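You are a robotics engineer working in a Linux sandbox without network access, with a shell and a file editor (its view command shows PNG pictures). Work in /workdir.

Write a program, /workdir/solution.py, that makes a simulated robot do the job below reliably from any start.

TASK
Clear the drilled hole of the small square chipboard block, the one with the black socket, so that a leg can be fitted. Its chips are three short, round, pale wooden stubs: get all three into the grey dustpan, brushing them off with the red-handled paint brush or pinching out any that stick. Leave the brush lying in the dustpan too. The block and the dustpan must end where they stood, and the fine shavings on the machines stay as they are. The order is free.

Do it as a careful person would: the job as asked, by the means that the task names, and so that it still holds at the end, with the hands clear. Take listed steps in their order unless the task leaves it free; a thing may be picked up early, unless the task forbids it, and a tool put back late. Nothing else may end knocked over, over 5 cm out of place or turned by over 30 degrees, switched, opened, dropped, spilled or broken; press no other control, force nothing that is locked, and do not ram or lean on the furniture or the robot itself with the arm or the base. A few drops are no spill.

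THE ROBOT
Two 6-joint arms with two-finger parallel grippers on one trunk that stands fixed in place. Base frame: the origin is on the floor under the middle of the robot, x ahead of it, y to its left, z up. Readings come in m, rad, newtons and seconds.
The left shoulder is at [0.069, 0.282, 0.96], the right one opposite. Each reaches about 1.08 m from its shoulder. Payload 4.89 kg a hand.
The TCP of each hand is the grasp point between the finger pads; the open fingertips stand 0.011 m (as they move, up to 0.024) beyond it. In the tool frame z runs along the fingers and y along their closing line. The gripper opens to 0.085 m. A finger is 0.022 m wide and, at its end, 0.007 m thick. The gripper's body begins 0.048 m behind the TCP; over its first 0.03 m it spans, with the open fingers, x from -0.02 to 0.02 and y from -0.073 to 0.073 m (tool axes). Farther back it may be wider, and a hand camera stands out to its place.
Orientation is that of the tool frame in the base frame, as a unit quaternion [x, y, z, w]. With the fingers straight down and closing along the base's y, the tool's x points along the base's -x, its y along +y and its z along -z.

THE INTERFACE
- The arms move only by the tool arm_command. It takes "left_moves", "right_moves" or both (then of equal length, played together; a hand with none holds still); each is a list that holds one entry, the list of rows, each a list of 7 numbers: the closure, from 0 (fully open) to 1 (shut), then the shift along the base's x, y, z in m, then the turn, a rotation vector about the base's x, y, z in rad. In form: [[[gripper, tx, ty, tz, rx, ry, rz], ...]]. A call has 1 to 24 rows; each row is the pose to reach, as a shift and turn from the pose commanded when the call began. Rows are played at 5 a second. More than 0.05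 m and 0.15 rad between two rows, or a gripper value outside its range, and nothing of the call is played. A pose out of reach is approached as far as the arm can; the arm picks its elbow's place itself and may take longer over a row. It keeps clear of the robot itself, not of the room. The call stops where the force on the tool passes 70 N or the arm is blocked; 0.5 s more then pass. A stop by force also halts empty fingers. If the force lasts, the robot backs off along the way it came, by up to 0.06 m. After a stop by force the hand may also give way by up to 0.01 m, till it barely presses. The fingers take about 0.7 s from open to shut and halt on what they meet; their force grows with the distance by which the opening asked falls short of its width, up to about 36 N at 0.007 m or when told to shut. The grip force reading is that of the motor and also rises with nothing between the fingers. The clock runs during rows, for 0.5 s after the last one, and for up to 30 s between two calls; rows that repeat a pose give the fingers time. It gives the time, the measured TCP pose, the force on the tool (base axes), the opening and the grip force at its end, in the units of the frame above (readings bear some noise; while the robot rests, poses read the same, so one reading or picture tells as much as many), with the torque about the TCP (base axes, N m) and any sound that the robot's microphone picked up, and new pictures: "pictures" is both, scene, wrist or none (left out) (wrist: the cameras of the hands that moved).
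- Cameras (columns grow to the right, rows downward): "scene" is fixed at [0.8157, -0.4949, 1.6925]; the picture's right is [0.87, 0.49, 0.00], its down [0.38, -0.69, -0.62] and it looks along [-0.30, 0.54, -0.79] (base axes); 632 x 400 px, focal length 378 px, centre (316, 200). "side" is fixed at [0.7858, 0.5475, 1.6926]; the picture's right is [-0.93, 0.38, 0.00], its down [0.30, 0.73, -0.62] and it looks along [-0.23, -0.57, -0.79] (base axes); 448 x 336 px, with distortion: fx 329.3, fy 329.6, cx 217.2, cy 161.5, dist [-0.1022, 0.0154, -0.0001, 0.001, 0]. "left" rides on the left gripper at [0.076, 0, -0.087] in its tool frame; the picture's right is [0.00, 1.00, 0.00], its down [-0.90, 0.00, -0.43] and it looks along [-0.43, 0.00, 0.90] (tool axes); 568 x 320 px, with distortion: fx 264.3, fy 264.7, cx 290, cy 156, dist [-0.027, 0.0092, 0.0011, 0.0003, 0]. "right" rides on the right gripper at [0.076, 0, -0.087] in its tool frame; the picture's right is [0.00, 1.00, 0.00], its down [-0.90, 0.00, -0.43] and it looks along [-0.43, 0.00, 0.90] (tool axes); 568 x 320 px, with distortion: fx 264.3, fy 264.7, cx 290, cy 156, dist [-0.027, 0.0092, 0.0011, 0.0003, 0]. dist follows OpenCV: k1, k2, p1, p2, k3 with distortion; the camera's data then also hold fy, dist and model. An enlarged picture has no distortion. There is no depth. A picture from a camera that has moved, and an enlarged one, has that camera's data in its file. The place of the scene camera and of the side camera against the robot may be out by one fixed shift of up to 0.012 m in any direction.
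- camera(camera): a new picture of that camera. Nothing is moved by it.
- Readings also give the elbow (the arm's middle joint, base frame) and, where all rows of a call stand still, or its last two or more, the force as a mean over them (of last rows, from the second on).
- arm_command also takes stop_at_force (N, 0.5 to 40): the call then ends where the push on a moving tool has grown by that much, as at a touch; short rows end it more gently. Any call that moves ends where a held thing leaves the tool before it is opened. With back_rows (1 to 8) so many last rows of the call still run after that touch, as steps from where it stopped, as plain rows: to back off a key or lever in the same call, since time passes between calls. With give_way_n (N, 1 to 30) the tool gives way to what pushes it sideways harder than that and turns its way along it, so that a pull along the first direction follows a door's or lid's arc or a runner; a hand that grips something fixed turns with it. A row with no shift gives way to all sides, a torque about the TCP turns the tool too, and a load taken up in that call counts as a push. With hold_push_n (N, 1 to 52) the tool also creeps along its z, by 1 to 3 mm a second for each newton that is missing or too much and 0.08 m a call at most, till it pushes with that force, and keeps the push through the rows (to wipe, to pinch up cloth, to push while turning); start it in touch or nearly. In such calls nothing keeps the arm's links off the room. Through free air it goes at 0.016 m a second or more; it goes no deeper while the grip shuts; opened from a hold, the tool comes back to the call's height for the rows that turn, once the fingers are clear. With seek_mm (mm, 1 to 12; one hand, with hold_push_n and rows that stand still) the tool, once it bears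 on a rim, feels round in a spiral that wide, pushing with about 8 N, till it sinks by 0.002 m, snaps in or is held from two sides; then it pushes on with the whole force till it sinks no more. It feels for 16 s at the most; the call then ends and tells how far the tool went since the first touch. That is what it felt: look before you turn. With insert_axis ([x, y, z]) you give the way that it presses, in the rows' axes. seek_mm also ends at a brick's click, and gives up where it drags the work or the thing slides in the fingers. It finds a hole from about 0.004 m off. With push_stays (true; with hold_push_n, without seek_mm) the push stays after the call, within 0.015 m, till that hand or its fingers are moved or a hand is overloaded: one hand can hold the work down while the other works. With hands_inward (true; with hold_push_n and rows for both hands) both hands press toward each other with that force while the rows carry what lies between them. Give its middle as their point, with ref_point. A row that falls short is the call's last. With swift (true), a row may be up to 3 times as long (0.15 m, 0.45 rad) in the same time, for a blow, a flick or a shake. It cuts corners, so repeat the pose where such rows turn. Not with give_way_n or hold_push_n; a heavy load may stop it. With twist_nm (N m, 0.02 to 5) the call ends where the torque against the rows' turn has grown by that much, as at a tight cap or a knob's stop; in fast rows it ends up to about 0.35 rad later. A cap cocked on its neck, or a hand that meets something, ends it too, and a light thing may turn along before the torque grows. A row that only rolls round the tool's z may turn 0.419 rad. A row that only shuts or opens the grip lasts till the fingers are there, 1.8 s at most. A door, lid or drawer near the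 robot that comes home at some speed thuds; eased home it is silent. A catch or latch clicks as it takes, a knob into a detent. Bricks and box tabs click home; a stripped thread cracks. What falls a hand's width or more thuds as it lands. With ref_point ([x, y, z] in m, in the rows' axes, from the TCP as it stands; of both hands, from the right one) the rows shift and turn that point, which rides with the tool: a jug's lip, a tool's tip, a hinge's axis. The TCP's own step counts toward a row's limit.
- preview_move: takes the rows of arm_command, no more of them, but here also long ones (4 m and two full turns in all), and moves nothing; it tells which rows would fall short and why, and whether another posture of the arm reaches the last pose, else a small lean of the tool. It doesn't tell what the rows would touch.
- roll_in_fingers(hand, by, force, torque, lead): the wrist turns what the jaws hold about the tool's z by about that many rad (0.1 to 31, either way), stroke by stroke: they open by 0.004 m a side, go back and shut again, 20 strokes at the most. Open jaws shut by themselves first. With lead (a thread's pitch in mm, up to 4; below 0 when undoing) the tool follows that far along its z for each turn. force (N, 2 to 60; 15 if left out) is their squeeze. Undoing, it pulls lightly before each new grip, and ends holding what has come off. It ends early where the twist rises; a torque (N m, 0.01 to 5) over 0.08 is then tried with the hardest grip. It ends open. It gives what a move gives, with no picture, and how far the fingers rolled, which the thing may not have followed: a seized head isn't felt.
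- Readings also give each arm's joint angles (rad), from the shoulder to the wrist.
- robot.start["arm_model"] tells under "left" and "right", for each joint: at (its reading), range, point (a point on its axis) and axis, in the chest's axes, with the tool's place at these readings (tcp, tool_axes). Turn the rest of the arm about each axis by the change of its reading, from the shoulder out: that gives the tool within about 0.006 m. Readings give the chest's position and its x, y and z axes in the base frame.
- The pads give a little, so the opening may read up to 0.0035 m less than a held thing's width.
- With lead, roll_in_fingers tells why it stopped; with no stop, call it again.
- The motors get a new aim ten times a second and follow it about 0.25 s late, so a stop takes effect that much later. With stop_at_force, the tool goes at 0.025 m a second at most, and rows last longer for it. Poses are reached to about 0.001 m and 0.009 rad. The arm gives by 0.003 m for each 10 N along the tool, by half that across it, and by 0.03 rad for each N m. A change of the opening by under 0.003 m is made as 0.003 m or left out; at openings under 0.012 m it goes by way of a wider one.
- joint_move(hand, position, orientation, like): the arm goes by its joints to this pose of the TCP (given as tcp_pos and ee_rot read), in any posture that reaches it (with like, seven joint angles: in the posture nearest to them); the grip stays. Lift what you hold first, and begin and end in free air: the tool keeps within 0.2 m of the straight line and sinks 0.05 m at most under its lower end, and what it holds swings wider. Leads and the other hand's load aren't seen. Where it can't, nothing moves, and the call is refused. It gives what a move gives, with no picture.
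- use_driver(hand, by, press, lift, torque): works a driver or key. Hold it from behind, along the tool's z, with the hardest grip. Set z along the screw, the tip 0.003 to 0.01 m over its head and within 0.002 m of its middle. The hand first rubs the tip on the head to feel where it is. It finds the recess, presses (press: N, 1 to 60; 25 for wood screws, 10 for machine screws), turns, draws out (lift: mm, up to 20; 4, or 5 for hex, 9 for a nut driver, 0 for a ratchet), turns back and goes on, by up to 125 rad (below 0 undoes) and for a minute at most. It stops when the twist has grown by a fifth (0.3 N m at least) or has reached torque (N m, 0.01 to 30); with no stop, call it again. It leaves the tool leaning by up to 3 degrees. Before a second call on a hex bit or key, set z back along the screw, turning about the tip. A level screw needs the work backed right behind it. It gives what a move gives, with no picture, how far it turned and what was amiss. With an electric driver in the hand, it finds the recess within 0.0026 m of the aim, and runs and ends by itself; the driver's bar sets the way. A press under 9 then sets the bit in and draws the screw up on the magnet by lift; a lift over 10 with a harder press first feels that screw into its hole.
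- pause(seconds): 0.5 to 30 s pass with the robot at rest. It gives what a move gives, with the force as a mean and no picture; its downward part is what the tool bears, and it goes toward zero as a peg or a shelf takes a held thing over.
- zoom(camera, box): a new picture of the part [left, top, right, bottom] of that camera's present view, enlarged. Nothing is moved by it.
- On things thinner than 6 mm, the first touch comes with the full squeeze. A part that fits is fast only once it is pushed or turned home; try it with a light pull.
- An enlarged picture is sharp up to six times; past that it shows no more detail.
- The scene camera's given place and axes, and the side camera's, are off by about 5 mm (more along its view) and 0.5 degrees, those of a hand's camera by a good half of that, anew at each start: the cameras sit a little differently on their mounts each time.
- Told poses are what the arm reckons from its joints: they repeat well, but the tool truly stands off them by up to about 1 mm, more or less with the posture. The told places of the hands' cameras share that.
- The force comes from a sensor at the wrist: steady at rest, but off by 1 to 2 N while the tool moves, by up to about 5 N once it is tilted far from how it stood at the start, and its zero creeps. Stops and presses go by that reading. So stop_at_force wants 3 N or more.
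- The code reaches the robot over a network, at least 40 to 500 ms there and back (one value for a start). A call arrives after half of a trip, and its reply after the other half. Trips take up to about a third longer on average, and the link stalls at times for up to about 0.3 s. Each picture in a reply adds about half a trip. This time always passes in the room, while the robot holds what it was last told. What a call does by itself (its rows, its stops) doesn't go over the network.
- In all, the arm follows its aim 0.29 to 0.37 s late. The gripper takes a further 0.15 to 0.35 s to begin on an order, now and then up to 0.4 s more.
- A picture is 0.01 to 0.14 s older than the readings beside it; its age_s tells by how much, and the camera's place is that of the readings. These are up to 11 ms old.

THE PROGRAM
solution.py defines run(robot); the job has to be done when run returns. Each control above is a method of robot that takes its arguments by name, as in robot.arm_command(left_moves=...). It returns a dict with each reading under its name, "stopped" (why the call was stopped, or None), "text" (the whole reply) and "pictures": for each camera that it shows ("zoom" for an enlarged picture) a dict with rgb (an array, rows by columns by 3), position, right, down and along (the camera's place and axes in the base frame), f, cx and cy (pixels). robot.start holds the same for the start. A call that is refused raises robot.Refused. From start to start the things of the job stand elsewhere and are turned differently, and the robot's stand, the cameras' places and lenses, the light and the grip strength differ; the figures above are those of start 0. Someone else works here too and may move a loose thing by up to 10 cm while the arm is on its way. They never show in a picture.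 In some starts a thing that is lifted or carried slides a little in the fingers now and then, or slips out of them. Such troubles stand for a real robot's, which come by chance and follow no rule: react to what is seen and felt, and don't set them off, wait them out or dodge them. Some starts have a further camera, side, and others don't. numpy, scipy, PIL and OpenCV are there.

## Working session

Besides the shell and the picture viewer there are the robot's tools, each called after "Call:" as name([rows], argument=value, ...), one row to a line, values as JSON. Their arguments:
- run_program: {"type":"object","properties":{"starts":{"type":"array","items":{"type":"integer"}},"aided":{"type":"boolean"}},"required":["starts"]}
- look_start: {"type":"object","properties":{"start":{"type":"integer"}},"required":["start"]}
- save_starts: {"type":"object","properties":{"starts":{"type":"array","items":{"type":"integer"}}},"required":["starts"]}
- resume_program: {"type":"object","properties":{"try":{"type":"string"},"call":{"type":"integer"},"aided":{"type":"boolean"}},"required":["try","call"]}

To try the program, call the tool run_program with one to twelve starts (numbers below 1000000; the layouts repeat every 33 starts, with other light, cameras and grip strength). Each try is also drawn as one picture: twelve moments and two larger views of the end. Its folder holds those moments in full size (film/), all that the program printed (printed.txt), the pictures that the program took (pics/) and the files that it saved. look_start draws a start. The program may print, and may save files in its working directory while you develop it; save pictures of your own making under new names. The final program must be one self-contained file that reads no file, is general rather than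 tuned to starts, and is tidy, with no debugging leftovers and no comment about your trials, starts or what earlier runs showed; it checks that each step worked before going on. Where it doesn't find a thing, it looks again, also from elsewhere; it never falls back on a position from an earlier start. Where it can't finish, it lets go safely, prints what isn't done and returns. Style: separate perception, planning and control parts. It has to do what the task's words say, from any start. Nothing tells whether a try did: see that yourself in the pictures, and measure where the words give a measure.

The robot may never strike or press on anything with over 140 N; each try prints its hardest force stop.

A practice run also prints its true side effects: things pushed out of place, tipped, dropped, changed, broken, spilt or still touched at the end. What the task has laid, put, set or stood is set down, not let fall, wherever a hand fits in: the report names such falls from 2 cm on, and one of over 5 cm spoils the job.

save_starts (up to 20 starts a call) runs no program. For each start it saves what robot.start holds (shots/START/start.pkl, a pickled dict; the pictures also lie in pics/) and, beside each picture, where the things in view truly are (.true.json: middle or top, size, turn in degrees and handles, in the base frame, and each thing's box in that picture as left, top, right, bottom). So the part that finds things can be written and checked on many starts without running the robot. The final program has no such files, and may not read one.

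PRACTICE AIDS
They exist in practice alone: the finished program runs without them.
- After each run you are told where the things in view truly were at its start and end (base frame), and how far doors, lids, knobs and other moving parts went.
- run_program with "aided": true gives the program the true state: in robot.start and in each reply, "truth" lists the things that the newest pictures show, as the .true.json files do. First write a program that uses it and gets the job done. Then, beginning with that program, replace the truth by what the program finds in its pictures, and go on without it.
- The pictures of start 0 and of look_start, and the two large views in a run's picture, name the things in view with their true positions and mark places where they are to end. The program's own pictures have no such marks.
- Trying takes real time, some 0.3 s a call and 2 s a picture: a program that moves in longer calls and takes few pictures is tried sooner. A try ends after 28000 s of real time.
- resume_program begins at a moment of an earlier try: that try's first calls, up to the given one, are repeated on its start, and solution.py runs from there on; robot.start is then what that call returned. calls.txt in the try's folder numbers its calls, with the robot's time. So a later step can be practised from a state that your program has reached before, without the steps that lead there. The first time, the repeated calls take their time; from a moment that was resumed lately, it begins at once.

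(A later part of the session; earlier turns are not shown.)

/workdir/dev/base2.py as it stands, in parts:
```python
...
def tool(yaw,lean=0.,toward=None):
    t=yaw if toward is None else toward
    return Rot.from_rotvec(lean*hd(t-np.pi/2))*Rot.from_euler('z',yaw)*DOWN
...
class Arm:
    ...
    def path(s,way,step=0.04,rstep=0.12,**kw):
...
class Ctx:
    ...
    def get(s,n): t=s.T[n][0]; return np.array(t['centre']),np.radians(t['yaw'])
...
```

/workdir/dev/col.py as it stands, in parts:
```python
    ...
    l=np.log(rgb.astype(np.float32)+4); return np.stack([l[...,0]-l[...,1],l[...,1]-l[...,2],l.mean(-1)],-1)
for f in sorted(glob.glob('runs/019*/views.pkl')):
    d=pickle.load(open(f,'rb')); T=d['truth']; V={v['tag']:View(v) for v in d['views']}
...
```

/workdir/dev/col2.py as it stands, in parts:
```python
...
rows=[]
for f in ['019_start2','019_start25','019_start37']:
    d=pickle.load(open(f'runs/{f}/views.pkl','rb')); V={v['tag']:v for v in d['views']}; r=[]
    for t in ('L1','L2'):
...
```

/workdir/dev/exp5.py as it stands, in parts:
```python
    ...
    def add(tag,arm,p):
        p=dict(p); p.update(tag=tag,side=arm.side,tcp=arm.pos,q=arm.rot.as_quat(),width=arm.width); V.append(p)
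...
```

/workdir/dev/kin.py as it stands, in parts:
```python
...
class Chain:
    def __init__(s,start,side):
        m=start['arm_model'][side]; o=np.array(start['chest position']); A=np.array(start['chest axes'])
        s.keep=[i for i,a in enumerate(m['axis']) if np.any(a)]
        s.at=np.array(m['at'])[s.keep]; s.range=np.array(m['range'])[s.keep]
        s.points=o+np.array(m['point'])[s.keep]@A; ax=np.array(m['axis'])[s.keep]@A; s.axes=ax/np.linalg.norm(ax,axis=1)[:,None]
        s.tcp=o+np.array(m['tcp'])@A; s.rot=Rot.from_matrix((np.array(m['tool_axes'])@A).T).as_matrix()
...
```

View /workdir/pics/a.png

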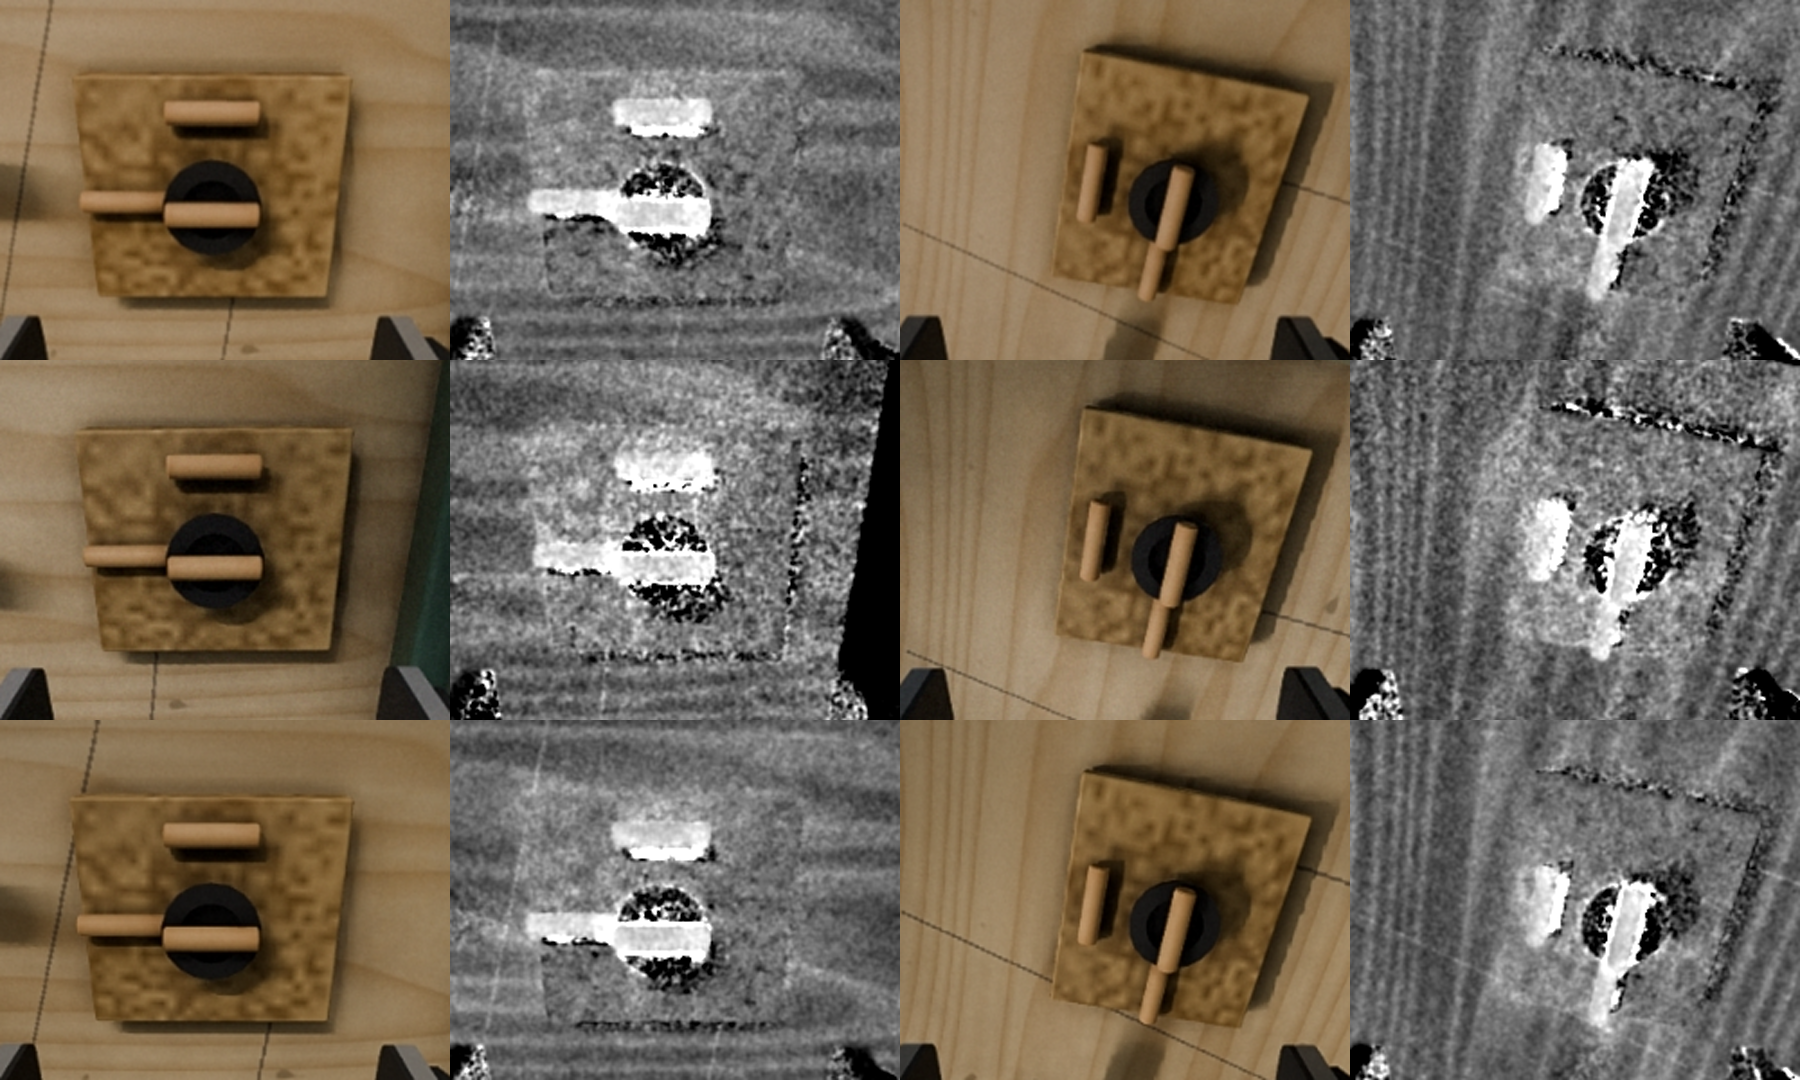

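```bash
mkdir -p /workdir/src; cd /workdir; cat > src/a_base.py <<'E'
"""Clear three wooden stubs off the socket block into the dustpan and leave the brush in it too.

The right hand lays the brush in the dustpan. The left hand slides the pan round until its lip
meets the block, takes the brush and sweeps the stubs in, lays the brush down, pinches out any
stub that is left, and slides the pan back.
"""
import itertools
from dataclasses import dataclass, replace

import cv2
import numpy as np
from scipy.optimize import least_squares, minimize
from scipy.spatial.transform import Rotation

# --------------------------------------------------------------------------------------------
# Sizes of the things, in m, each in its own frame with z from the surface that it stands on
# --------------------------------------------------------------------------------------------

BLOCK_HALF, BLOCK_TOP = (0.055, 0.06), 0.018
SOCKET_RADIUS, SOCKET_TOP = 0.021, 0.034
STUB_COUNT, STUB_HALF, STUB_RADIUS = 3, 0.02, 0.005

# The pan's x runs from the lip to the end of the handle.
PAN_LIP, PAN_STRIP, PAN_BACK, PAN_END = -0.1715, -0.127, 0.042, 0.1715
PAN_HALF, PAN_FLOOR, PAN_WALL = 0.1215, 0.005, 0.06
PAN_HANDLE_HALF, PAN_HANDLE_Z = 0.0108, 0.049

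# The brush's x runs from the end of the handle to the tip; the profile holds (x, half width).
BRUSH_HALF, BRUSH_THICK, BRUSH_FERRULE, BRUSH_BRISTLES = 0.11, 0.016, 0.018, 0.056
BRUSH_PROFILE = np.array([(-0.11, 0.003), (-0.105, 0.009), (-0.095, 0.0135), (-0.08, 0.015),
                          (-0.06, 0.0135), (-0.045, 0.011), (-0.03, 0.01), (-0.02, 0.012),
                          (-0.01, 0.017), (0, 0.021), (0.018, 0.0245), (0.11, 0.0255)])

JAW_OPEN = 0.085
UP = np.array([0., 0., 1.])


class Trouble(Exception):
    """A step could not be done."""


# --------------------------------------------------------------------------------------------
# Geometry
# --------------------------------------------------------------------------------------------

def wrap(angle):
    return (angle + np.pi) % (2 * np.pi) - np.pi


def heading(angle):
    return np.array([np.cos(angle), np.sin(angle), 0.])


def lattice(*axes):
    """All points with one coordinate from each of the axes."""
    return np.stack(np.meshgrid(*axes, indexing='ij'), -1).reshape(-1, len(axes)).astype(float)


def spread(low, high, step):
    """The middles of equal cells, each about a step long, that fill low..high."""
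    count = max(1, round((high - low) / step))
    return low + (high - low) * (np.arange(count) + 0.5) / count


@dataclass(frozen=True)
class Pose:
    pos: np.ndarray
    rot: Rotation

    @staticmethod
    def level(pos, yaw, pitch=0.):
        """A frame whose x heads along yaw and dips by pitch."""
        return Pose(np.array(pos, float), Rotation.from_euler('ZY', [yaw, pitch]))

    @property
    def axis(self):
        return self.rot.apply([1., 0., 0.])

    @property
    def yaw(self):
        side = self.rot.apply([0., 1., 0.])
        return np.arctan2(-side[0], side[1])

    def at(self, local):
        return self.pos + self.rot.apply(np.array(local, float))

    def local(self, points):
        return self.rot.inv().apply(np.asarray(points) - self.pos)

    def shifted(self, shift):
        return replace(self, pos=self.pos + shift)

    def inverse(self):
        return Pose(self.local(np.zeros(3)), self.rot.inv())

    def __mul__(self, other):
        return Pose(self.at(other.pos), self.rot * other.rot)

    def near(self, other, distance, angle):
        return (np.linalg.norm(self.pos - other.pos) < distance
                and (self.rot * other.rot.inv()).magnitude() < angle)


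def tool_pose(pos, yaw, lean=0., toward=0.):
    """The tool pointing down with its camera looking along yaw, then leaned to point toward a heading."""
    swing = Rotation.from_rotvec(lean * heading(toward - np.pi / 2))
    return Pose(np.array(pos, float), swing * Rotation.from_euler('ZY', [yaw, np.pi]))


def fingertip_reach(opening):
    """How far the fingertips, which swing on levers, stand beyond the TCP."""
    def lever(width):
        return np.sqrt(0.057 ** 2 - (width / 2 - 0.0065) ** 2)
    return 0.011 + lever(opening) - lever(JAW_OPEN)


def brush_half_width(x):
    return np.interp(x, *BRUSH_PROFILE.T)

E
cat > src/b_see.py <<'E'

# --------------------------------------------------------------------------------------------
# Perception
# --------------------------------------------------------------------------------------------

def ramp(value, low, high):
    return np.clip((value - low) / (high - low), 0, 1)


def colour_maps(rgb):
    """How much each pixel is (+1) or is not (-1) of each colour, judged against the bench's wood."""
    log = np.log(cv2.GaussianBlur(rgb.astype(np.float32), (0, 0), 0.7) + 4)
    red, yellow, light = log[..., 0] - log[..., 1], log[..., 1] - log[..., 2], log[..., 1]
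    wood = (0.08 < red) & (red < 0.35) & (0.2 < yellow) & (yellow < 0.55) & (light > 4)
    level = [np.median(c[wood]) for c in (red, yellow, light)] if wood.sum() > 3000 else (0.19, 0.36, 4.7)
    red, yellow, light = red - level[0], yellow - level[1], np.exp(light - level[2])
    maps = {
        'wood': ramp(yellow, -0.22, -0.1) * ramp(red, 0.3, 0.2),
        'grey': ramp(yellow, -0.08, -0.24) * ramp(abs(red + 0.17), 0.24, 0.14),
        'black': ramp(light, 0.62, 0.22) * ramp(yellow, 0.2, -0.05) * ramp(abs(red + 0.15), 0.45, 0.3),
        'brown': ramp(yellow, 0.08, 0.26) * ramp(red, 0.4, 0.3),
        'red': ramp(red, 0.2, 0.6) * ramp(yellow - red, 0.3, -0.1),
        'blue': ramp(red, -0.25, -0.5) * ramp(yellow, -0.3, -0.5),
        'orange': ramp(yellow, 0.4, 0.9) * ramp(red, 0.25, 0.4) * ramp(yellow - red, -0.1, 0.3),
        'peach': ramp(red - 0.33 * yellow, 0.005, 0.045) * ramp(red, 0.4, 0.25) * ramp(light, 0.25, 0.6),
    }
    return {name: (2 * value - 1).astype(np.float32) for name, value in maps.items()}


class View:
    """A hand camera's picture with its geometry; `free` marks the pixels that the hand leaves clear."""

    def __init__(self, picture, tool, opening, mount):
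        self.rgb = picture['rgb']
        axes = np.array([picture['right'], picture['down'], picture['along']])
        self.told = Pose(np.array(picture['position'], float), Rotation.from_matrix(axes.T))
        self.focal = np.array([picture['f'], picture.get('fy', picture['f'])])
        self.centre = np.array([picture['cx'], picture['cy']]) - 0.5
        self.lens = np.array(picture.get('dist', np.zeros(5)), float)
        self.set_mount(mount)
        self.maps = colour_maps(self.rgb)
        self.free = np.ones(self.rgb.shape[:2], np.float32)
        inner, tip = opening / 2, fingertip_reach(opening)
        for side in (-1, 1):
            finger = lattice((-0.014, 0.014), (inner - 0.003, inner + 0.017), (tip + 0.003, tip - 0.04))
            knuckle = lattice((-0.022, 0.022), (inner - 0.012, 0.085), (tip - 0.031, tip - 0.06))
            for part in (finger, knuckle):
                self.hide(tool.at(part * (1, side, 1)))

    def set_mount(self, mount):
        """Correct the told place of the camera by a shift and a turn in its own axes."""
        self.pos = self.told.at(mount[:3])
        self.axes = (self.told.rot * Rotation.from_rotvec(mount[3:])).as_matrix()

    def hide(self, points):
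        cv2.fillConvexPoly(self.free, cv2.convexHull(self.project(points).astype(np.int32)), 0)

    def project(self, points):
        seen = (points - self.pos) @ self.axes
        x, y = np.moveaxis(seen[..., :2] / np.maximum(seen[..., 2:], 1e-3), -1, 0)
        k1, k2, p1, p2, k3 = self.lens
        r2 = np.minimum(x * x + y * y, 3)
        gain = 1 + r2 * (k1 + r2 * (k2 + r2 * k3))
        bent = np.stack([x * gain + 2 * p1 * x * y + p2 * (r2 + 2 * x * x),
                         y * gain + 2 * p2 * x * y + p1 * (r2 + 2 * y * y)], -1)
        return np.clip(bent * self.focal + self.centre, -1e4, 1e4).astype(np.float32)

    def on_level(self, pixels, z):
        """Where the rays through these pixels meet the level z."""
        flat = (np.asarray(pixels, float) - self.centre) / self.focal
        flat = cv2.undistortPoints(flat.reshape(-1, 1, 2), np.eye(3), self.lens)[:, 0]
        rays = np.c_[flat, np.ones(len(flat))] @ self.axes.T
        return self.pos + rays * ((z - self.pos[2]) / rays[:, 2])[:, None]

    def read(self, colour, points):
        """The colour at these points, and 1 where they can be seen, else 0."""
        pixels = self.project(points if points.ndim == 3 else points[None])
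        value, seen = (cv2.remap(image, pixels, None, cv2.INTER_LINEAR).reshape(points.shape[:-1])
                       for image in (self.maps[colour], self.free))
        return value * seen, seen


def colour_at(views, colour, points):
    """The mean colour at these points over the views that show them; 0 where none does."""
    values, seen = np.sum([view.read(colour, points) for view in views], axis=0)
    return values / np.maximum(seen, 1)


def level_grid(centre, reach, step, z):
    """A square of points on the level z, as rows (x) by columns (y)."""
    offsets = np.arange(-round(reach / step), round(reach / step) + 1) * step
    return lattice(centre[0] + offsets, centre[1] + offsets, [z]).reshape(len(offsets), -1, 3)


class Shape:
    """What a thing looks like: level patches that are (weight > 0) or are not (< 0) of a colour."""

    def __init__(self, step, patches):
        self.step = step
        total = sum(abs(weight) for _, weight, _ in patches)
        self.patches = [(colour, weight / total / len(points), points) for colour, weight, points in patches]

    def score(self, views, pose):
        return sum(weight * colour_at(views, colour, pose.at(points)).sum()
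                   for colour, weight, points in self.patches)

    def search(self, views, centre, reach, yaws):
        """The best pose on a coarse grid about the centre, on the centre's level."""
        rim = int(max(np.linalg.norm(points[:, :2], axis=1).max() for _, _, points in self.patches) / self.step) + 2
        layers = {}
        for colour, weight, points in self.patches:
            layers.setdefault((colour, points[0, 2]), []).append((weight, points))
        images = {(colour, z): colour_at(views, colour, level_grid(
            centre, reach + rim * self.step, self.step, centre[2] + z)) for colour, z in layers}
        best = (-np.inf, None)
        for yaw in yaws:
            scores = 0
            for key, parts in layers.items():
                template = np.zeros((2 * rim + 1, 2 * rim + 1), np.float32)
                for weight, points in parts:
                    cells = np.rint(Rotation.from_euler('z', yaw).apply(points)[:, :2] / self.step).astype(int) + rim
                    np.add.at(template, tuple(cells.T), weight)
                scores = scores + cv2.matchTemplate(images[key], template, cv2.TM_CCORR)
            if scores.max() > best[0]:
                cell = np.array(np.unravel_index(scores.argmax(), scores.shape)) - (len(scores) - 1) / 2
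                best = (scores.max(), Pose.level(centre + np.r_[cell * self.step, 0], yaw))
        return best[1]

    def refine(self, views, pose, freedom=3):
        """Climb to the best (pose, score) over x, y, yaw and, with more freedom, z and pitch."""
        start = np.array([*pose.pos[:2], pose.yaw, pose.pos[2], -np.arcsin(pose.axis[2])])
        size = max(np.abs(points[:, :2]).max() for _, _, points in self.patches)
        scale = self.step * np.array([1, 1, 1 / size, 1, 1 / size])

        def moved(steps):
            x, y, yaw, z, pitch = start + scale * np.pad(steps, (0, 5 - freedom))
            return Pose.level((x, y, z), yaw, pitch)

        steps = np.zeros(freedom)
        for _ in range(2):
            result = minimize(lambda s: -self.score(views, moved(s)), steps, method='Nelder-Mead', options={
                'initial_simplex': steps + np.vstack([np.zeros(freedom), np.eye(freedom)]), 'xatol': 0.05, 'fatol': 1e-3})
            steps = result.x
        return moved(steps), -result.fun

    def find(self, views, centre, reach, yaws):
        return self.refine(views, self.search(views, np.asarray(centre, float), reach, yaws))


def patch(x, y, z, step=0.002, mirrored=False):
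    points = lattice(spread(*x, step), spread(*y, step), [z])
    return np.vstack([points, points * (1, -1, 1)]) if mirrored else points


def ring(inner, outer, z):
    points = patch((-outer, outer), (-outer, outer), z, 0.0015)
    radius = np.hypot(points[:, 0], points[:, 1])
    return points[(inner <= radius) & (radius <= outer)]


def border(half, inner, outer, z):
    """The band between two offsets of a rectangle's outline."""
    points = patch((-half[0] - outer, half[0] + outer), (-half[1] - outer, half[1] + outer), z)
    return points[(np.abs(points[:, :2]) - half).max(axis=1) >= inner]


def brush_band(x, inner, outer):
    """The band between two offsets of the brush's outline, in its middle plane."""
    points = patch(x, (-0.04, 0.04), BRUSH_THICK / 2)
    offset = np.abs(points[:, 1]) - brush_half_width(points[:, 0])
    offset = np.maximum(offset, np.abs(points[:, 0]) - BRUSH_HALF)
    return points[(inner <= offset) & (offset <= outer)]


BLOCK = Shape(0.003, [
    ('black', 2, ring(0.008, SOCKET_RADIUS, SOCKET_TOP)),
    ('black', -1, ring(SOCKET_RADIUS, SOCKET_RADIUS + 0.008, SOCKET_TOP)),
    ('brown', 2, border(BLOCK_HALF, -0.01, 0, BLOCK_TOP)),
    ('brown', 1, border(BLOCK_HALF, -0.01, 0, 0)),
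    ('brown', -2, border(BLOCK_HALF, 0, 0.01, BLOCK_TOP)),
])
PAN = Shape(0.004, [
    ('black', 3, patch((PAN_LIP, PAN_STRIP), (-0.118, 0.118), 0.003, 0.004)),
    ('black', -1, patch((PAN_LIP - 0.016, PAN_LIP), (-0.118, 0.118), 0.003, 0.004)),
    ('black', -1, patch((PAN_STRIP, PAN_STRIP + 0.016), (-0.09, 0.09), 0.003, 0.004)),
    ('grey', 1, patch((PAN_STRIP, 0), (-0.11, 0.11), 0.003, 0.008)),
    ('grey', 1, patch((0.06, PAN_END), (-PAN_HANDLE_HALF, PAN_HANDLE_HALF), PAN_HANDLE_Z, 0.003)),
    ('grey', -1, patch((0.08, PAN_END), (PAN_HANDLE_HALF, 0.022), PAN_HANDLE_Z, 0.003, mirrored=True)),
])
BRUSH = Shape(0.003, [
    ('red', 4, brush_band((-BRUSH_HALF, BRUSH_FERRULE), -1, 0)),
    ('red', -2, brush_band((-BRUSH_HALF - 0.008, BRUSH_FERRULE), 0, 0.008)),
    ('red', -1, brush_band((BRUSH_FERRULE, BRUSH_FERRULE + 0.02), -1, 0)),
    ('black', 1, brush_band((BRUSH_BRISTLES, BRUSH_HALF), -1, 0)),
    ('black', -0.5, brush_band((BRUSH_BRISTLES, BRUSH_HALF + 0.008), 0, 0.008)),
])
# The machines' frames lie under the middle of their bases' front edges.
PRESS = Shape(0.005, [
    ('blue', 2, patch((0, 0.16), (-0.1, 0.1), 0.03, 0.005)),
    ('blue', 1, patch((0, 0.16), (-0.1, 0.1), 0, 0.005)),
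    ('blue', -1, patch((-0.03, 0), (-0.1, 0.1), 0, 0.005)),
    ('blue', -0.5, patch((0, 0.16), (0.11, 0.13), 0.015, 0.005, mirrored=True)),
])
SANDER = Shape(0.005, [
    ('orange', 2, patch((0, 0.04), (-0.15, 0.15), 0.02, 0.005)),
    ('orange', 1, patch((0, 0.04), (-0.15, 0.15), 0, 0.005)),
    ('wood', 2, patch((-0.03, 0), (-0.15, 0.15), 0, 0.005)),
    ('wood', 1, patch((0, 0.04), (0.155, 0.175), 0.01, 0.005, mirrored=True)),
])
BENCH_EDGE = Shape(0.004, [
    ('wood', 1, patch((0, 0.03), (-0.06, 0.06), 0, 0.004)),
    ('wood', -1, patch((-0.03, 0), (-0.06, 0.06), 0, 0.004)),
])


def matching_spots(views, centre, reach, z, colour):
    """Spots of texture of one colour on the level z that two views share: (view, view, z, pixel, pixel)."""
    step, size, slack = 0.001, 12, 12
    grid = level_grid(centre, reach + (size + slack) * step, step, z)
    flats = []
    for view in views:
        pixels = view.project(grid)
        light = np.log(cv2.remap(view.rgb.mean(axis=2).astype(np.float32), pixels, None, cv2.INTER_LINEAR) + 5)
        texture = cv2.GaussianBlur(light, (0, 0), 1) - cv2.GaussianBlur(light, (0, 0), 4)
        value, seen = view.read(colour, grid)
        usable = cv2.blur(((value > 0) & (seen > 0.99)).astype(np.float32), (2 * size + 1,) * 2) > 0.97
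        flats.append((texture, usable, pixels))
    spots, cells = [], range(size + slack, len(grid) - size - slack, size)
    for (a, b), i, j in itertools.product(itertools.combinations(range(len(views)), 2), cells, cells):
        if not (flats[a][1][i, j] and flats[b][1][i, j]):
            continue
        wide = size + slack
        fit = cv2.matchTemplate(flats[b][0][i - wide:i + wide + 1, j - wide:j + wide + 1],
                                flats[a][0][i - size:i + size + 1, j - size:j + size + 1], cv2.TM_CCOEFF_NORMED)
        u, v = np.unravel_index(fit.argmax(), fit.shape)
        if fit[u, v] < 0.65 or min(u, v) == 0 or max(u, v) == 2 * slack:
            continue
        before, after = fit[[u - 1, u], [v, v - 1]], fit[[u + 1, u], [v, v + 1]]
        bend = 2 * fit[u, v] - before - after
        if bend.min() > 0.03:
            shift = (np.array([u, v]) - slack + (after - before) / (2 * bend)) * step
            spots.append((a, b, z, *flats[a][2][i, j], *views[b].project(grid[i, j] + np.r_[shift, 0])))
    return spots


def fit_mount(views, spots, known_level):
    """The camera's error on its mount, and that of the levels, under which the views agree on the spots."""
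    spots = np.array(spots)

    def misfit(guess):
        gaps = np.zeros((len(spots), 2))
        for index, view in enumerate(views):
            view.set_mount(guess[:6])
            for column, pixels, sign in ((0, slice(3, 5), 1), (1, slice(5, 7), -1)):
                own = spots[:, column] == index
                if own.any():
                    gaps[own] += sign * view.on_level(spots[own, pixels], spots[own, 2] + guess[6])[:, :2]
        return np.r_[gaps.ravel() / 0.0007, guess[:3] / 0.003, guess[3:6] / 0.006, guess[6] / 0.02]

    guess, count = np.zeros(7), 6 if known_level else 7
    for loss in ('soft_l1', 'cauchy'):
        guess[:count] = least_squares(lambda g: misfit(np.pad(g, (0, 7 - count))), guess[:count],
                                      loss=loss, x_scale=1e-3).x
    misfit(guess)
    return guess[:6], guess[6]

E
cat > dev/t1.py <<'E'
import pickle,glob,time,sys
exec(open('src/a_base.py').read()+open('src/b_see.py').read())
ALL=np.radians(np.arange(0,360,6)); FEW=np.radians(np.arange(-9,10,3))
def mk(v,m=np.zeros(6)): return View(v,Pose(v['tcp'],Rotation.from_quat(v['q'])),v['width'],m)
def err(n,r,c,yaw,mod=360): 
    p,s=r; return '%s %.2f (%4.1f %4.1f) %4.1f'%(n,s,*((p.pos[:2]-c[:2])*1e3),(np.degrees(p.yaw)-yaw+mod/2)%mod-mod/2)
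if __name__=='__main__':
  for f in sorted(glob.glob('runs/019*/views.pkl')):
    t0=time.time()
    d=pickle.load(open(f,'rb')); T=d['truth']; V={v['tag']:mk(v) for v in d['views']}
    B=np.array(T['block'][0]['centre']); P=np.array(T['dustpan'][0]['centre']); Br=np.array(T['brush'][0]['centre']); ram=np.array(T['ram'][0]['centre'])
    v=V['L0']; rs=[BLOCK.find([v],[v.pos[0]+0.2,v.pos[1],z],0.35,np.radians([0,15,30,45,60,75])) for z in np.arange(0.75,1.06,0.03)]
    r=max(rs,key=lambda r:r[1]); print(f[9:16],err('blk0',r,B,0,90),r[0].pos[2].round(3),np.round([x[1] for x in rs],2))
    L=[V[k] for k in('L1','L2','L3')]
    r=BLOCK.refine([V['L0'],V['L1']],r[0],4); z=r[0].pos[2]
    sp=matching_spots(L,r[0].pos,0.05,z+BLOCK_TOP,'brown'); n=len(sp); sp+=matching_spots(L,r[0].pos,0.16,z,'wood')
    m,dz=fit_mount(L,sp,False); print('   z',z.round(4),n,len(sp),(z+dz).round(4),np.round(m*1e3,1),end=' ')
    sp=[(a,b,zz-z+0.9,*x) for a,b,zz,*x in sp]; m,_=fit_mount(L,sp,True); print(np.round(m*1e3,1)); V['L4'].set_mount(m)
    blk=BLOCK.find(L,[*r[0].pos[:2],0.9],0.03,np.radians(np.arange(0,180,6)))
    print('  ',err('blk',blk,B,0,180),err('pan',PAN.find([V['L4']],[*B[:2],0.9],0.5,ALL),P,T['dustpan'][0]['yaw']+180),err('edge',BENCH_EDGE.find(L,[B[0]-0.15,B[1],0.9],0.1,[0]),B+[-0.15,0,0],0))
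    R=[V[k] for k in('R1','R2','R3')]; c=[B[0],-0.25,0.9]
    for k in range(2):
        print('  ',err('brush',BRUSH.find(R[:1],c,0.4,ALL),Br,T['brush'][0]['yaw']),err('pan',PAN.find(R[:1],c,0.5,ALL),P,T['dustpan'][0]['yaw']+180),err('press',PRESS.find(R[:1],c,0.4,FEW),ram+[-0.13,0,0],0),err('sander',SANDER.find(R[:1],c,0.4,FEW),ram+[-0.205,-0.42,0],0))
        if k==0: sp=matching_spots(R,c,0.25,0.9,'wood'); m,_=fit_mount(R,sp,True); print('   R',len(sp),np.round(m*1e3,1))
    print('   t',round(time.time()-t0,1))
E
python3 dev/t1.py
```

```text
start15 blk0 0.44 (-175.7 300.3) -0.7 0.78 [0.4  0.44 0.43 0.38 0.34 0.35 0.38 0.23 0.23 0.22 0.15]
   z 0.7921 0 2 0.8367 [-3.2 -1.  -0.3  1.1 -2.3 -0.5] [-4.9 10.4  0.2 -1.2 -1.5 -0.3]
   blk 0.04 (-146.3 253.0) 79.8 pan 0.83 ( 8.8 -11.6) -0.4 edge 0.82 (-9.5 -48.2) -0.5
   brush 0.83 (-1.2  2.2)  0.3 pan 0.72 (-1.8  2.3)  0.2 press 0.56 (-5.7 -1.9)  1.4 sander 0.90 (-3.4  3.4) -0.1
   R 132 [-3.1 -0.7 -4.8 -4.1  0.1  1.9]
   brush 0.82 ( 0.2  0.5)  0.2 pan 0.72 (-1.9  1.9)  0.2 press 0.57 (-5.1  2.9) -1.0 sander 0.90 (-3.1  0.2) -0.3
   t 4.7
start2/ blk0 0.41 (-154.8 322.2) -0.0 0.75 [0.41 0.4  0.4  0.38 0.3  0.35 0.37 0.18 0.15 0.17 0.15]
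   z 0.7592 0 1 0.7493 [-2.6  1.1  0.3 -2.8 -2.9 -0.8] [-6.9 23.4  0.1 -0.7 -1.1 -0.3]
   blk 0.04 (-142.4 271.2) 80.1 pan 0.74 (25.2 -4.2)  0.4 edge 0.87 (-7.2 -62.5) -1.0
   brush 0.75 ( 4.9 -2.4) -0.6 pan 0.90 ( 0.2  0.8) -0.2 press 0.61 ( 1.7 -1.5)  0.6 sander 0.90 (-1.8 -0.6)  0.0
   R 143 [-1.6 -3.2 -4.6 -5.6  4.5  5.8]
   brush 0.76 ( 6.0 -2.5) -0.7 pan 0.91 (-0.4  2.7) -0.5 press 0.62 ( 2.8 -0.2) -0.0 sander 0.90 (-4.5 -0.9) -0.3
   t 4.4
start25 blk0 0.39 (-201.0 253.7) -0.2 0.78 [0.38 0.39 0.39 0.36 0.34 0.34 0.33 0.28 0.31 0.25 0.21]Traceback (most recent call last):
  File "/workdir/dev/t1.py", line 17, in <module>
    m,dz=fit_mount(L,sp,False); print('   z',z.round(4),n,len(sp),(z+dz).round(4),np.round(m*1e3,1),end=' ')
         ~~~~~~~~~^^^^^^^^^^^^
  File "<string>", line 381, in fit_mount
    return func(*args, **kwargs)
    vector_fun = VectorFunction(
        fun_wrapped,
    ...<6 lines>...
        workers=workers
    )
    self._update_fun()
    ~~~~~~~~~~~~~~~~^^
    self.f = self.fun_wrapped(xp_copy(self.x))
             ~~~~~~~~~~~~~~~~^^^^^^^^^^^^^^^^^
    return np.atleast_1d(self.fun(x))
                         ~~~~~~~~^^^
    return self.f(x, *self.args, **self.kwargs)
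           ~~~~~~^^^^^^^^^^^^^^^^^^^^^^^^^^^^^^
  File "<string>", line 381, in <lambda>
  File "<string>", line 374, in misfit
IndexError: too many indices for array: array is 1-dimensional, but 2 were indexed
```

```bash
cd /workdir; cat > dev/t2.py <<'E'
import sys; sys.path.insert(0,'dev')
from t1 import *
rows=[]
for f,t,names in (('019_start2','L0',('brown','black','peach')),('019_start25','L1',('brown','black','peach')),('019_start27','L2',('brown','wood','peach')),('019_start2','R1',('red','black','grey')),('019_start15','R1',('blue','orange','wood'))):
    d=pickle.load(open(f'runs/{f}/views.pkl','rb')); v=mk({v['tag']:v for v in d['views']}[t])
    rows.append(np.hstack([v.rgb[:,:,::-1]]+[np.repeat(((v.maps[n]*v.free+1)*127).astype(np.uint8)[...,None],3,2) for n in names]))
im=np.vstack(rows); cv2.imwrite('pics/a.png',cv2.resize(im,None,fx=0.75,fy=0.75,interpolation=cv2.INTER_AREA))
E
python3 dev/t2.py
```

```text
(no output)
```

View /workdir/pics/a.png

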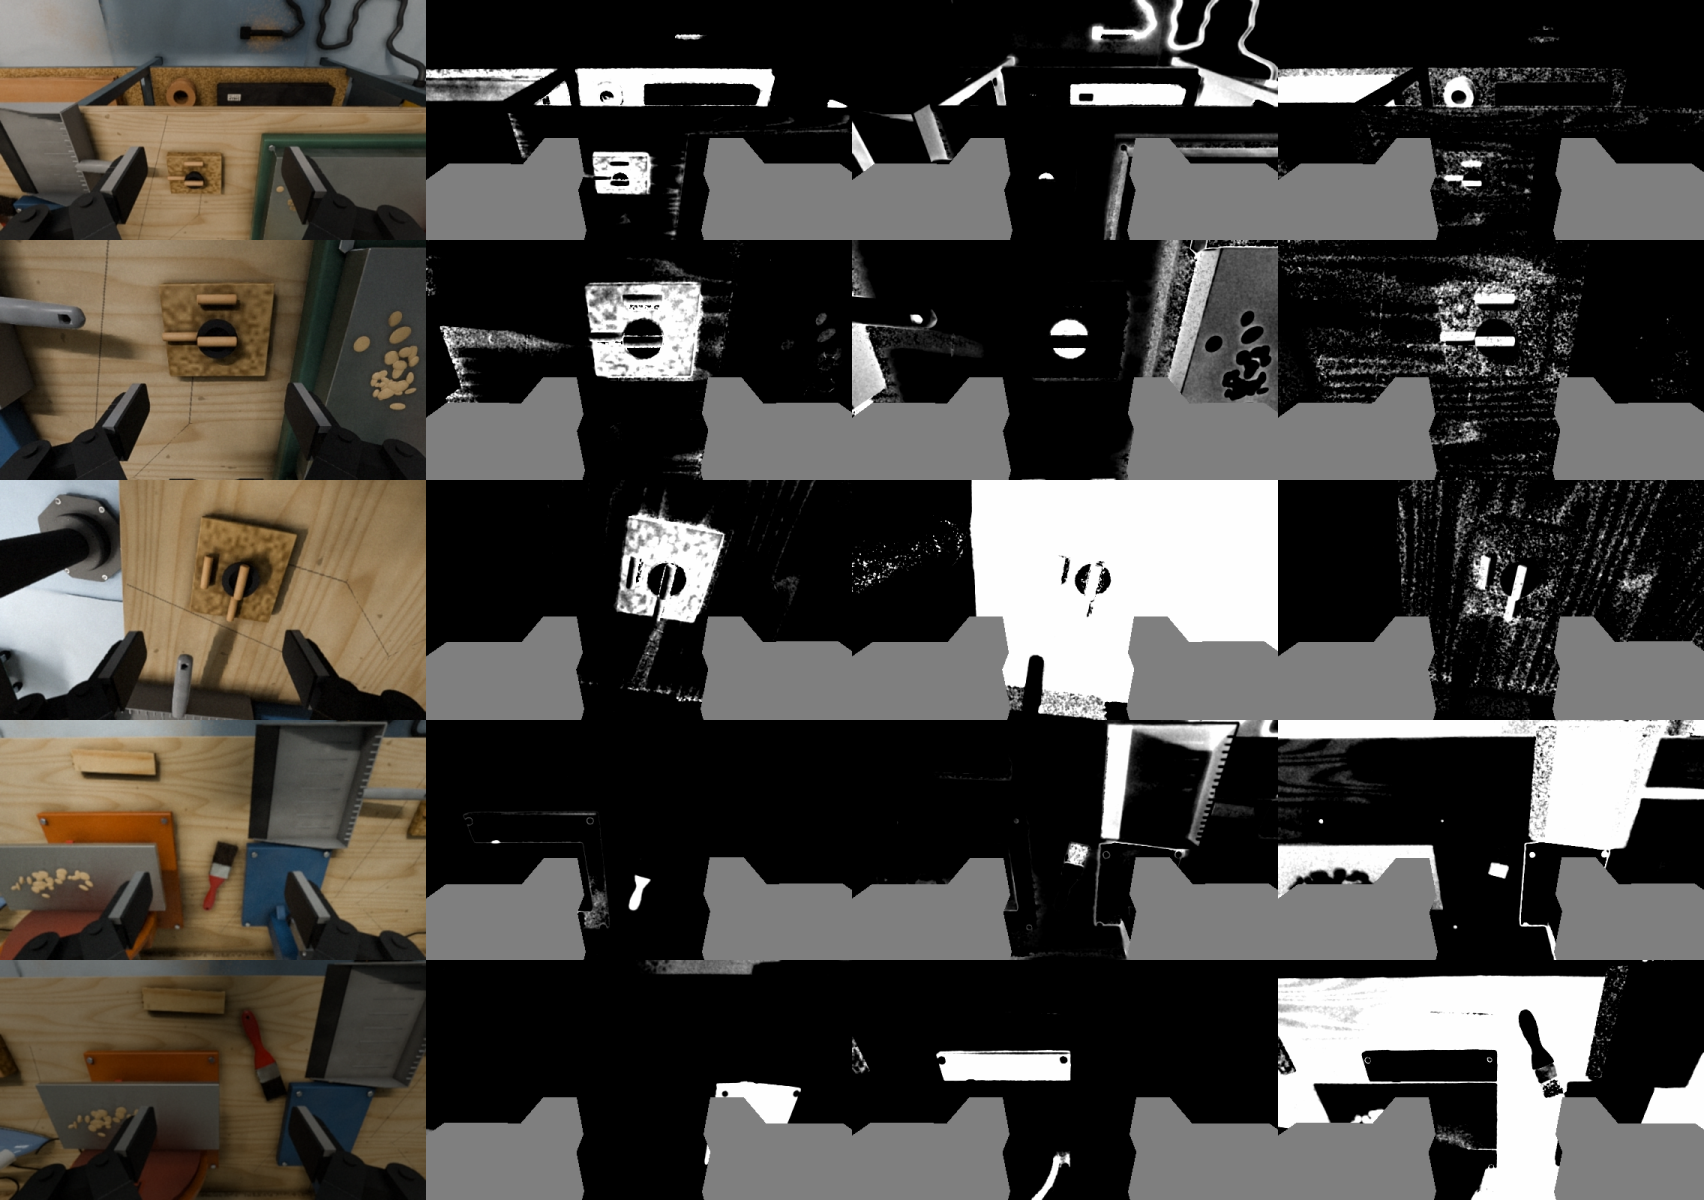

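```bash
cd /workdir; python3 - <<'E'
s=open('src/b_see.py').read()
a=s.index("BLOCK = Shape"); b=s.index("PAN = Shape")
s=s[:a]+'''BLOCK = Shape(0.003, [
    ('black', 1, ring(0, SOCKET_RADIUS, SOCKET_TOP)),
    ('brown', -1, ring(0, SOCKET_RADIUS, SOCKET_TOP)),
    ('brown', 2, ring(SOCKET_RADIUS, 0.04, SOCKET_TOP)),
    ('brown', 3, border(BLOCK_HALF, -0.01, 0, BLOCK_TOP)),
    ('brown', 1, border(BLOCK_HALF, -0.01, 0, 0)),
    ('brown', -3, border(BLOCK_HALF, 0, 0.01, BLOCK_TOP)),
    ('wood', 2, border(BLOCK_HALF, 0, 0.01, BLOCK_TOP)),
])
'''+s[b:]
open('src/b_see.py','w').write(s)
E
python3 dev/t1.py
cat > dev/t3.py <<'E'
import sys; sys.path.insert(0,'dev')
from t1 import *
X=[];Y=[]
for f in sorted(glob.glob('runs/019*/views.pkl')):
    d=pickle.load(open(f,'rb')); T=d['truth']; V={v['tag']:mk(v) for v in d['views']}; B=np.array(T['block'][0]['centre']); B[2]=0.9
    L=[V[k] for k in('L1','L2','L3')]
    sp=matching_spots(L,B,0.05,0.9+BLOCK_TOP,'brown')+matching_spots(L,B,0.16,0.9,'wood'); fit_mount(L,sp,True)
    for v in L:
        log = np.log(cv2.GaussianBlur(v.rgb.astype(np.float32), (0, 0), 0.7) + 4)
        red, yellow, light = log[..., 0] - log[..., 1], log[..., 1] - log[..., 2], log[..., 1]
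        wood = (0.08 < red) & (red < 0.35) & (0.2 < yellow) & (yellow < 0.55) & (light > 4)
        F=np.stack([c-np.median(c[wood]) for c in(red,yellow,light)],-1)
        def S(p): u=np.rint(v.project(B+p)).astype(int); return F[u[:,1].clip(0,319),u[:,0].clip(0,567)]
        st=np.vstack([S(patch((-0.0035,0.0035),(-0.016,0.016),0,0.001)+c) for c in([0,0,0.039],[-0.04,0,0.023])])
        bl=S(np.vstack([patch((0.03,0.05),(-0.05,0.05),0.018),patch((-0.05,-0.02),(0.03,0.05),0.018,mirrored=True)])); be=S(patch((-0.11,-0.07),(-0.05,0.05),0)); be=be[be[:,1]>-0.15]
        X+=[st,bl,be]; Y+=[np.zeros(len(st)),np.ones(len(bl)),np.full(len(be),2)]
X=np.vstack(X);Y=np.concatenate(Y)
w=np.linalg.solve(np.cov(X[Y==0].T)+np.cov(X[Y>0].T),X[Y==0].mean(0)-X[Y>0].mean(0)); w/=w[0]; print(w)
for ww in (w,[1,-0.33,0]):
    for k in range(3): print(k,np.percentile(X[Y==k]@ww,[2,10,50,90,98]).round(3))
E
python3 dev/t3.py
```

```text
start15 blk0 0.61 (-33.5  3.4) -0.8 0.93 [0.45 0.51 0.49 0.45 0.49 0.52 0.61 0.44 0.32 0.24 0.16]
   z 0.9041 41 318 0.9353 [  1.8  -0.4   0.2 -29.5   2.9  -3. ] [  1.8 -15.8  33.4 -29.3   3.2  -3.7]
   blk 0.42 (-3.8  0.9)  0.3 pan 0.70 (-1.9  9.3) -0.1 edge 0.97 (14.8 -9.7)  0.4
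   brush 0.83 (-1.2  2.2)  0.3 pan 0.72 (-1.8  2.3)  0.2 press 0.56 (-5.7 -1.9)  1.4 sander 0.90 (-3.4  3.4) -0.1
   R 132 [-3.1 -0.7 -4.8 -4.1  0.1  1.9]
   brush 0.82 ( 0.2  0.5)  0.2 pan 0.72 (-1.9  1.9)  0.2 press 0.57 (-5.1  2.9) -1.0 sander 0.90 (-3.1  0.2) -0.3
   t 5.4
start2/ blk0 0.59 (-36.4  4.7) -1.0 0.93 [0.37 0.39 0.42 0.46 0.52 0.56 0.59 0.4  0.25 0.16 0.13]
   z 0.898 38 319 0.8989 [ 1.4 -0.3 -0.1 -2.1  2.2 -3.8] [ 1.4  0.1 -1.  -2.1  2.2 -3.7]
   blk 0.69 ( 0.3  0.5) -0.6 pan 0.71 (-0.3  1.5)  0.5 edge 1.00 ( 1.3 -30.2)  0.6
   brush 0.75 ( 4.9 -2.4) -0.6 pan 0.90 ( 0.2  0.8) -0.2 press 0.61 ( 1.7 -1.5)  0.6 sander 0.90 (-1.8 -0.6)  0.0
   R 143 [-1.6 -3.2 -4.6 -5.6  4.5  5.8]
   brush 0.76 ( 6.0 -2.5) -0.7 pan 0.91 (-0.4  2.7) -0.5 press 0.62 ( 2.8 -0.2) -0.0 sander 0.90 (-4.5 -0.9) -0.3
   t 5.2
start25 blk0 0.55 (-39.3  1.1) -0.2 0.93 [0.36 0.39 0.42 0.44 0.48 0.52 0.55 0.38 0.27 0.21 0.16]
   z 0.8993 17 289 0.9316 [  2.8  -0.3   0.1 -30.5 -13.   15.6] [  2.5 -13.9  28.3 -30.6 -11.6  13.1]
   blk 0.40 (-9.4  1.7) -1.0 pan 0.71 (-0.5 12.4) -1.6 edge 0.97 (14.9 -19.5) -0.4
   brush 0.84 ( 2.9 -1.5)  0.8 pan 0.72 ( 2.7 -1.7) -0.0 press 0.54 (-1.9 -3.0) -1.0 sander 0.92 ( 1.3 -0.4)  0.4
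   R 170 [-0.4 -1.3 -6.2  3.4  4.4  4.1]
   brush 0.83 ( 0.5  1.3)  0.6 pan 0.71 (-1.1  3.5) -0.3 press 0.54 (-3.8  5.7) -1.7 sander 0.92 (-3.1  1.4)  0.2
   t 5.3
start27 blk0 0.59 (-3.3 -4.2) -0.0 0.9 [0.33 0.38 0.42 0.46 0.51 0.59 0.56 0.37 0.26 0.19 0.11]
   z 0.8987 31 296 0.8982 [ 1.5 -1.8  0.  -1.3  4.8 10. ] [ 1.5 -1.1 -1.5 -1.3  4.8 10. ]
   blk 0.70 ( 1.0 -0.3) -0.6 pan 0.87 (-0.7 -0.3) -0.2 edge 0.99 ( 0.1 -22.4)  0.9
   brush 0.87 ( 7.3 -1.7) -0.7 pan 0.87 ( 1.6  0.0)  0.0 press 0.62 ( 2.3 -3.7)  0.6 sander 0.89 (-1.8 -5.0) -0.3
   R 124 [ 0.2 -0.2 -1.6  2.6  1.1  0.2]
   brush 0.87 ( 5.7 -1.1) -0.7 pan 0.87 (-0.3  0.9) -0.1 press 0.62 ( 1.5 -1.9) -0.0 sander 0.89 (-3.4 -4.2) -0.3
   t 5.1
start31 blk0 0.58 (-37.4 -1.9)  0.1 0.93 [0.4  0.43 0.46 0.48 0.5  0.54 0.58 0.42 0.3  0.21 0.15]
   z 0.9016 32 289 0.9292 [ -2.3  -3.1  -0.6 -32.5  -1.   -9.9] [ -2.5 -15.7  27.2 -32.4   0.3 -12.7]
   blk 0.46 (-3.3  0.8)  1.9 pan 0.76 (-2.0  8.6)  0.5 edge 0.97 (12.5 11.5)  0.8
   brush 0.77 ( 4.8  1.1)  0.2 pan 0.72 (-0.7 -1.2)  0.2 press 0.56 (-9.7 -4.2)  1.2 sander 0.93 (-1.9  1.4)  0.4
   R 223 [-0.3 -1.5 -5.2  1.  -1.8  0.6]
   brush 0.78 ( 3.2  0.1)  0.2 pan 0.72 (-3.3 -0.1)  0.1 press 0.57 (-11.1 -2.6)  1.0 sander 0.93 (-4.8 -1.2)  0.3
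   t 5.2
start37 blk0 0.58 (-35.4  1.4)  0.2 0.93 [0.45 0.47 0.51 0.43 0.48 0.53 0.58 0.37 0.28 0.17 0.12]
   z 0.9025 38 334 0.8988 [ 1.3 -0.4  0.3  4.   2.9 -6. ] [ 1.3  0.1 -0.8  4.   2.8 -6. ]
   blk 0.70 ( 1.1  0.2) -0.3 pan 0.90 ( 0.7  0.2)  0.5 edge 0.99 (-0.0 -20.4)  0.8
   brush 0.82 ( 6.1  2.5) -0.1 pan 0.88 ( 0.3  4.1)  0.3 press 0.62 ( 1.7  1.7)  0.0 sander 0.94 (-2.3  2.6) -0.0
   R 158 [-3.1 -0.2 -3.3 -0.1 -0.3  2. ]
   brush 0.83 ( 6.1 -1.2) -0.1 pan 0.89 (-0.5  1.8)  0.1 press 0.62 (-0.3 -2.5)  0.8 sander 0.94 (-3.5 -3.0) -0.1
   t 5.2
start6/ blk0 0.59 (-23.3  9.2) -0.3 0.93 [0.34 0.38 0.42 0.45 0.51 0.57 0.59 0.39 0.26 0.18 0.09]
   z 0.8983 25 286 0.9242 [ -0.7  -5.7  -0.2 -35.3  -4.4   1. ] [ -0.8 -16.3  22.4 -35.3  -4.    0.2]
   blk 0.44 (-2.4 -0.3)  1.0 pan 0.75 (-1.0  7.5) -0.1 edge 0.96 (14.1 12.4)  0.1
   brush 0.76 ( 7.0  3.2) -0.6 pan 0.71 (-1.3  4.2)  0.3 press 0.57 (-9.6  5.1) -1.9 sander 0.94 (-4.1 -0.9)  0.1
   R 177 [-2.6  1.3  3.3  2.7  1.3  2.1]
   brush 0.76 ( 6.6  0.1) -0.6 pan 0.71 (-0.3  1.1)  0.2 press 0.57 (-7.1 -2.0) -0.1 sander 0.95 (-3.7 -0.5) -0.1
   t 5.1
start9/ blk0 0.64 (-36.4  8.0)  0.1 0.93 [0.45 0.51 0.49 0.45 0.51 0.54 0.64 0.41 0.31 0.22 0.11]
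   z 0.8984 48 225 0.924 [ -0.3  -4.7  -0.4 -27.9  -4.1  -0.9] [ -7.  -10.    4.1 -24.2  32.7 -79.7]
   blk 0.62 (-0.2  1.6)  5.0 pan 0.83 ( 0.1  6.2)  5.2 edge 0.98 ( 7.8 -38.8)  5.6
   brush 0.78 ( 3.2  0.6)  1.2 pan 0.72 ( 0.3  5.9)  0.1 press 0.57 (-2.8  2.5)  0.3 sander 0.84 (-1.5  2.1)  0.2
   R 120 [-3.4 -1.1 -2.2 -0.7 -1.1  1.8]
   brush 0.78 ( 2.2 -2.8)  1.2 pan 0.72 ( 0.3  3.0)  0.1 press 0.57 (-3.0 -0.5)  0.0 sander 0.85 (-2.9 -1.8)  0.1
   t 5.2
[ 1.         -0.29706921 -0.05801076]
0 [0.019 0.037 0.07  0.188 0.431]
1 [-0.004  0.013  0.034  0.06   0.08 ]
2 [-0.029 -0.022 -0.006  0.017  0.03 ]
0 [-0.092 -0.025  0.052  0.077  0.265]
1 [-0.033 -0.013  0.005  0.021  0.031]
2 [-0.02  -0.014 -0.004  0.012  0.022]
```

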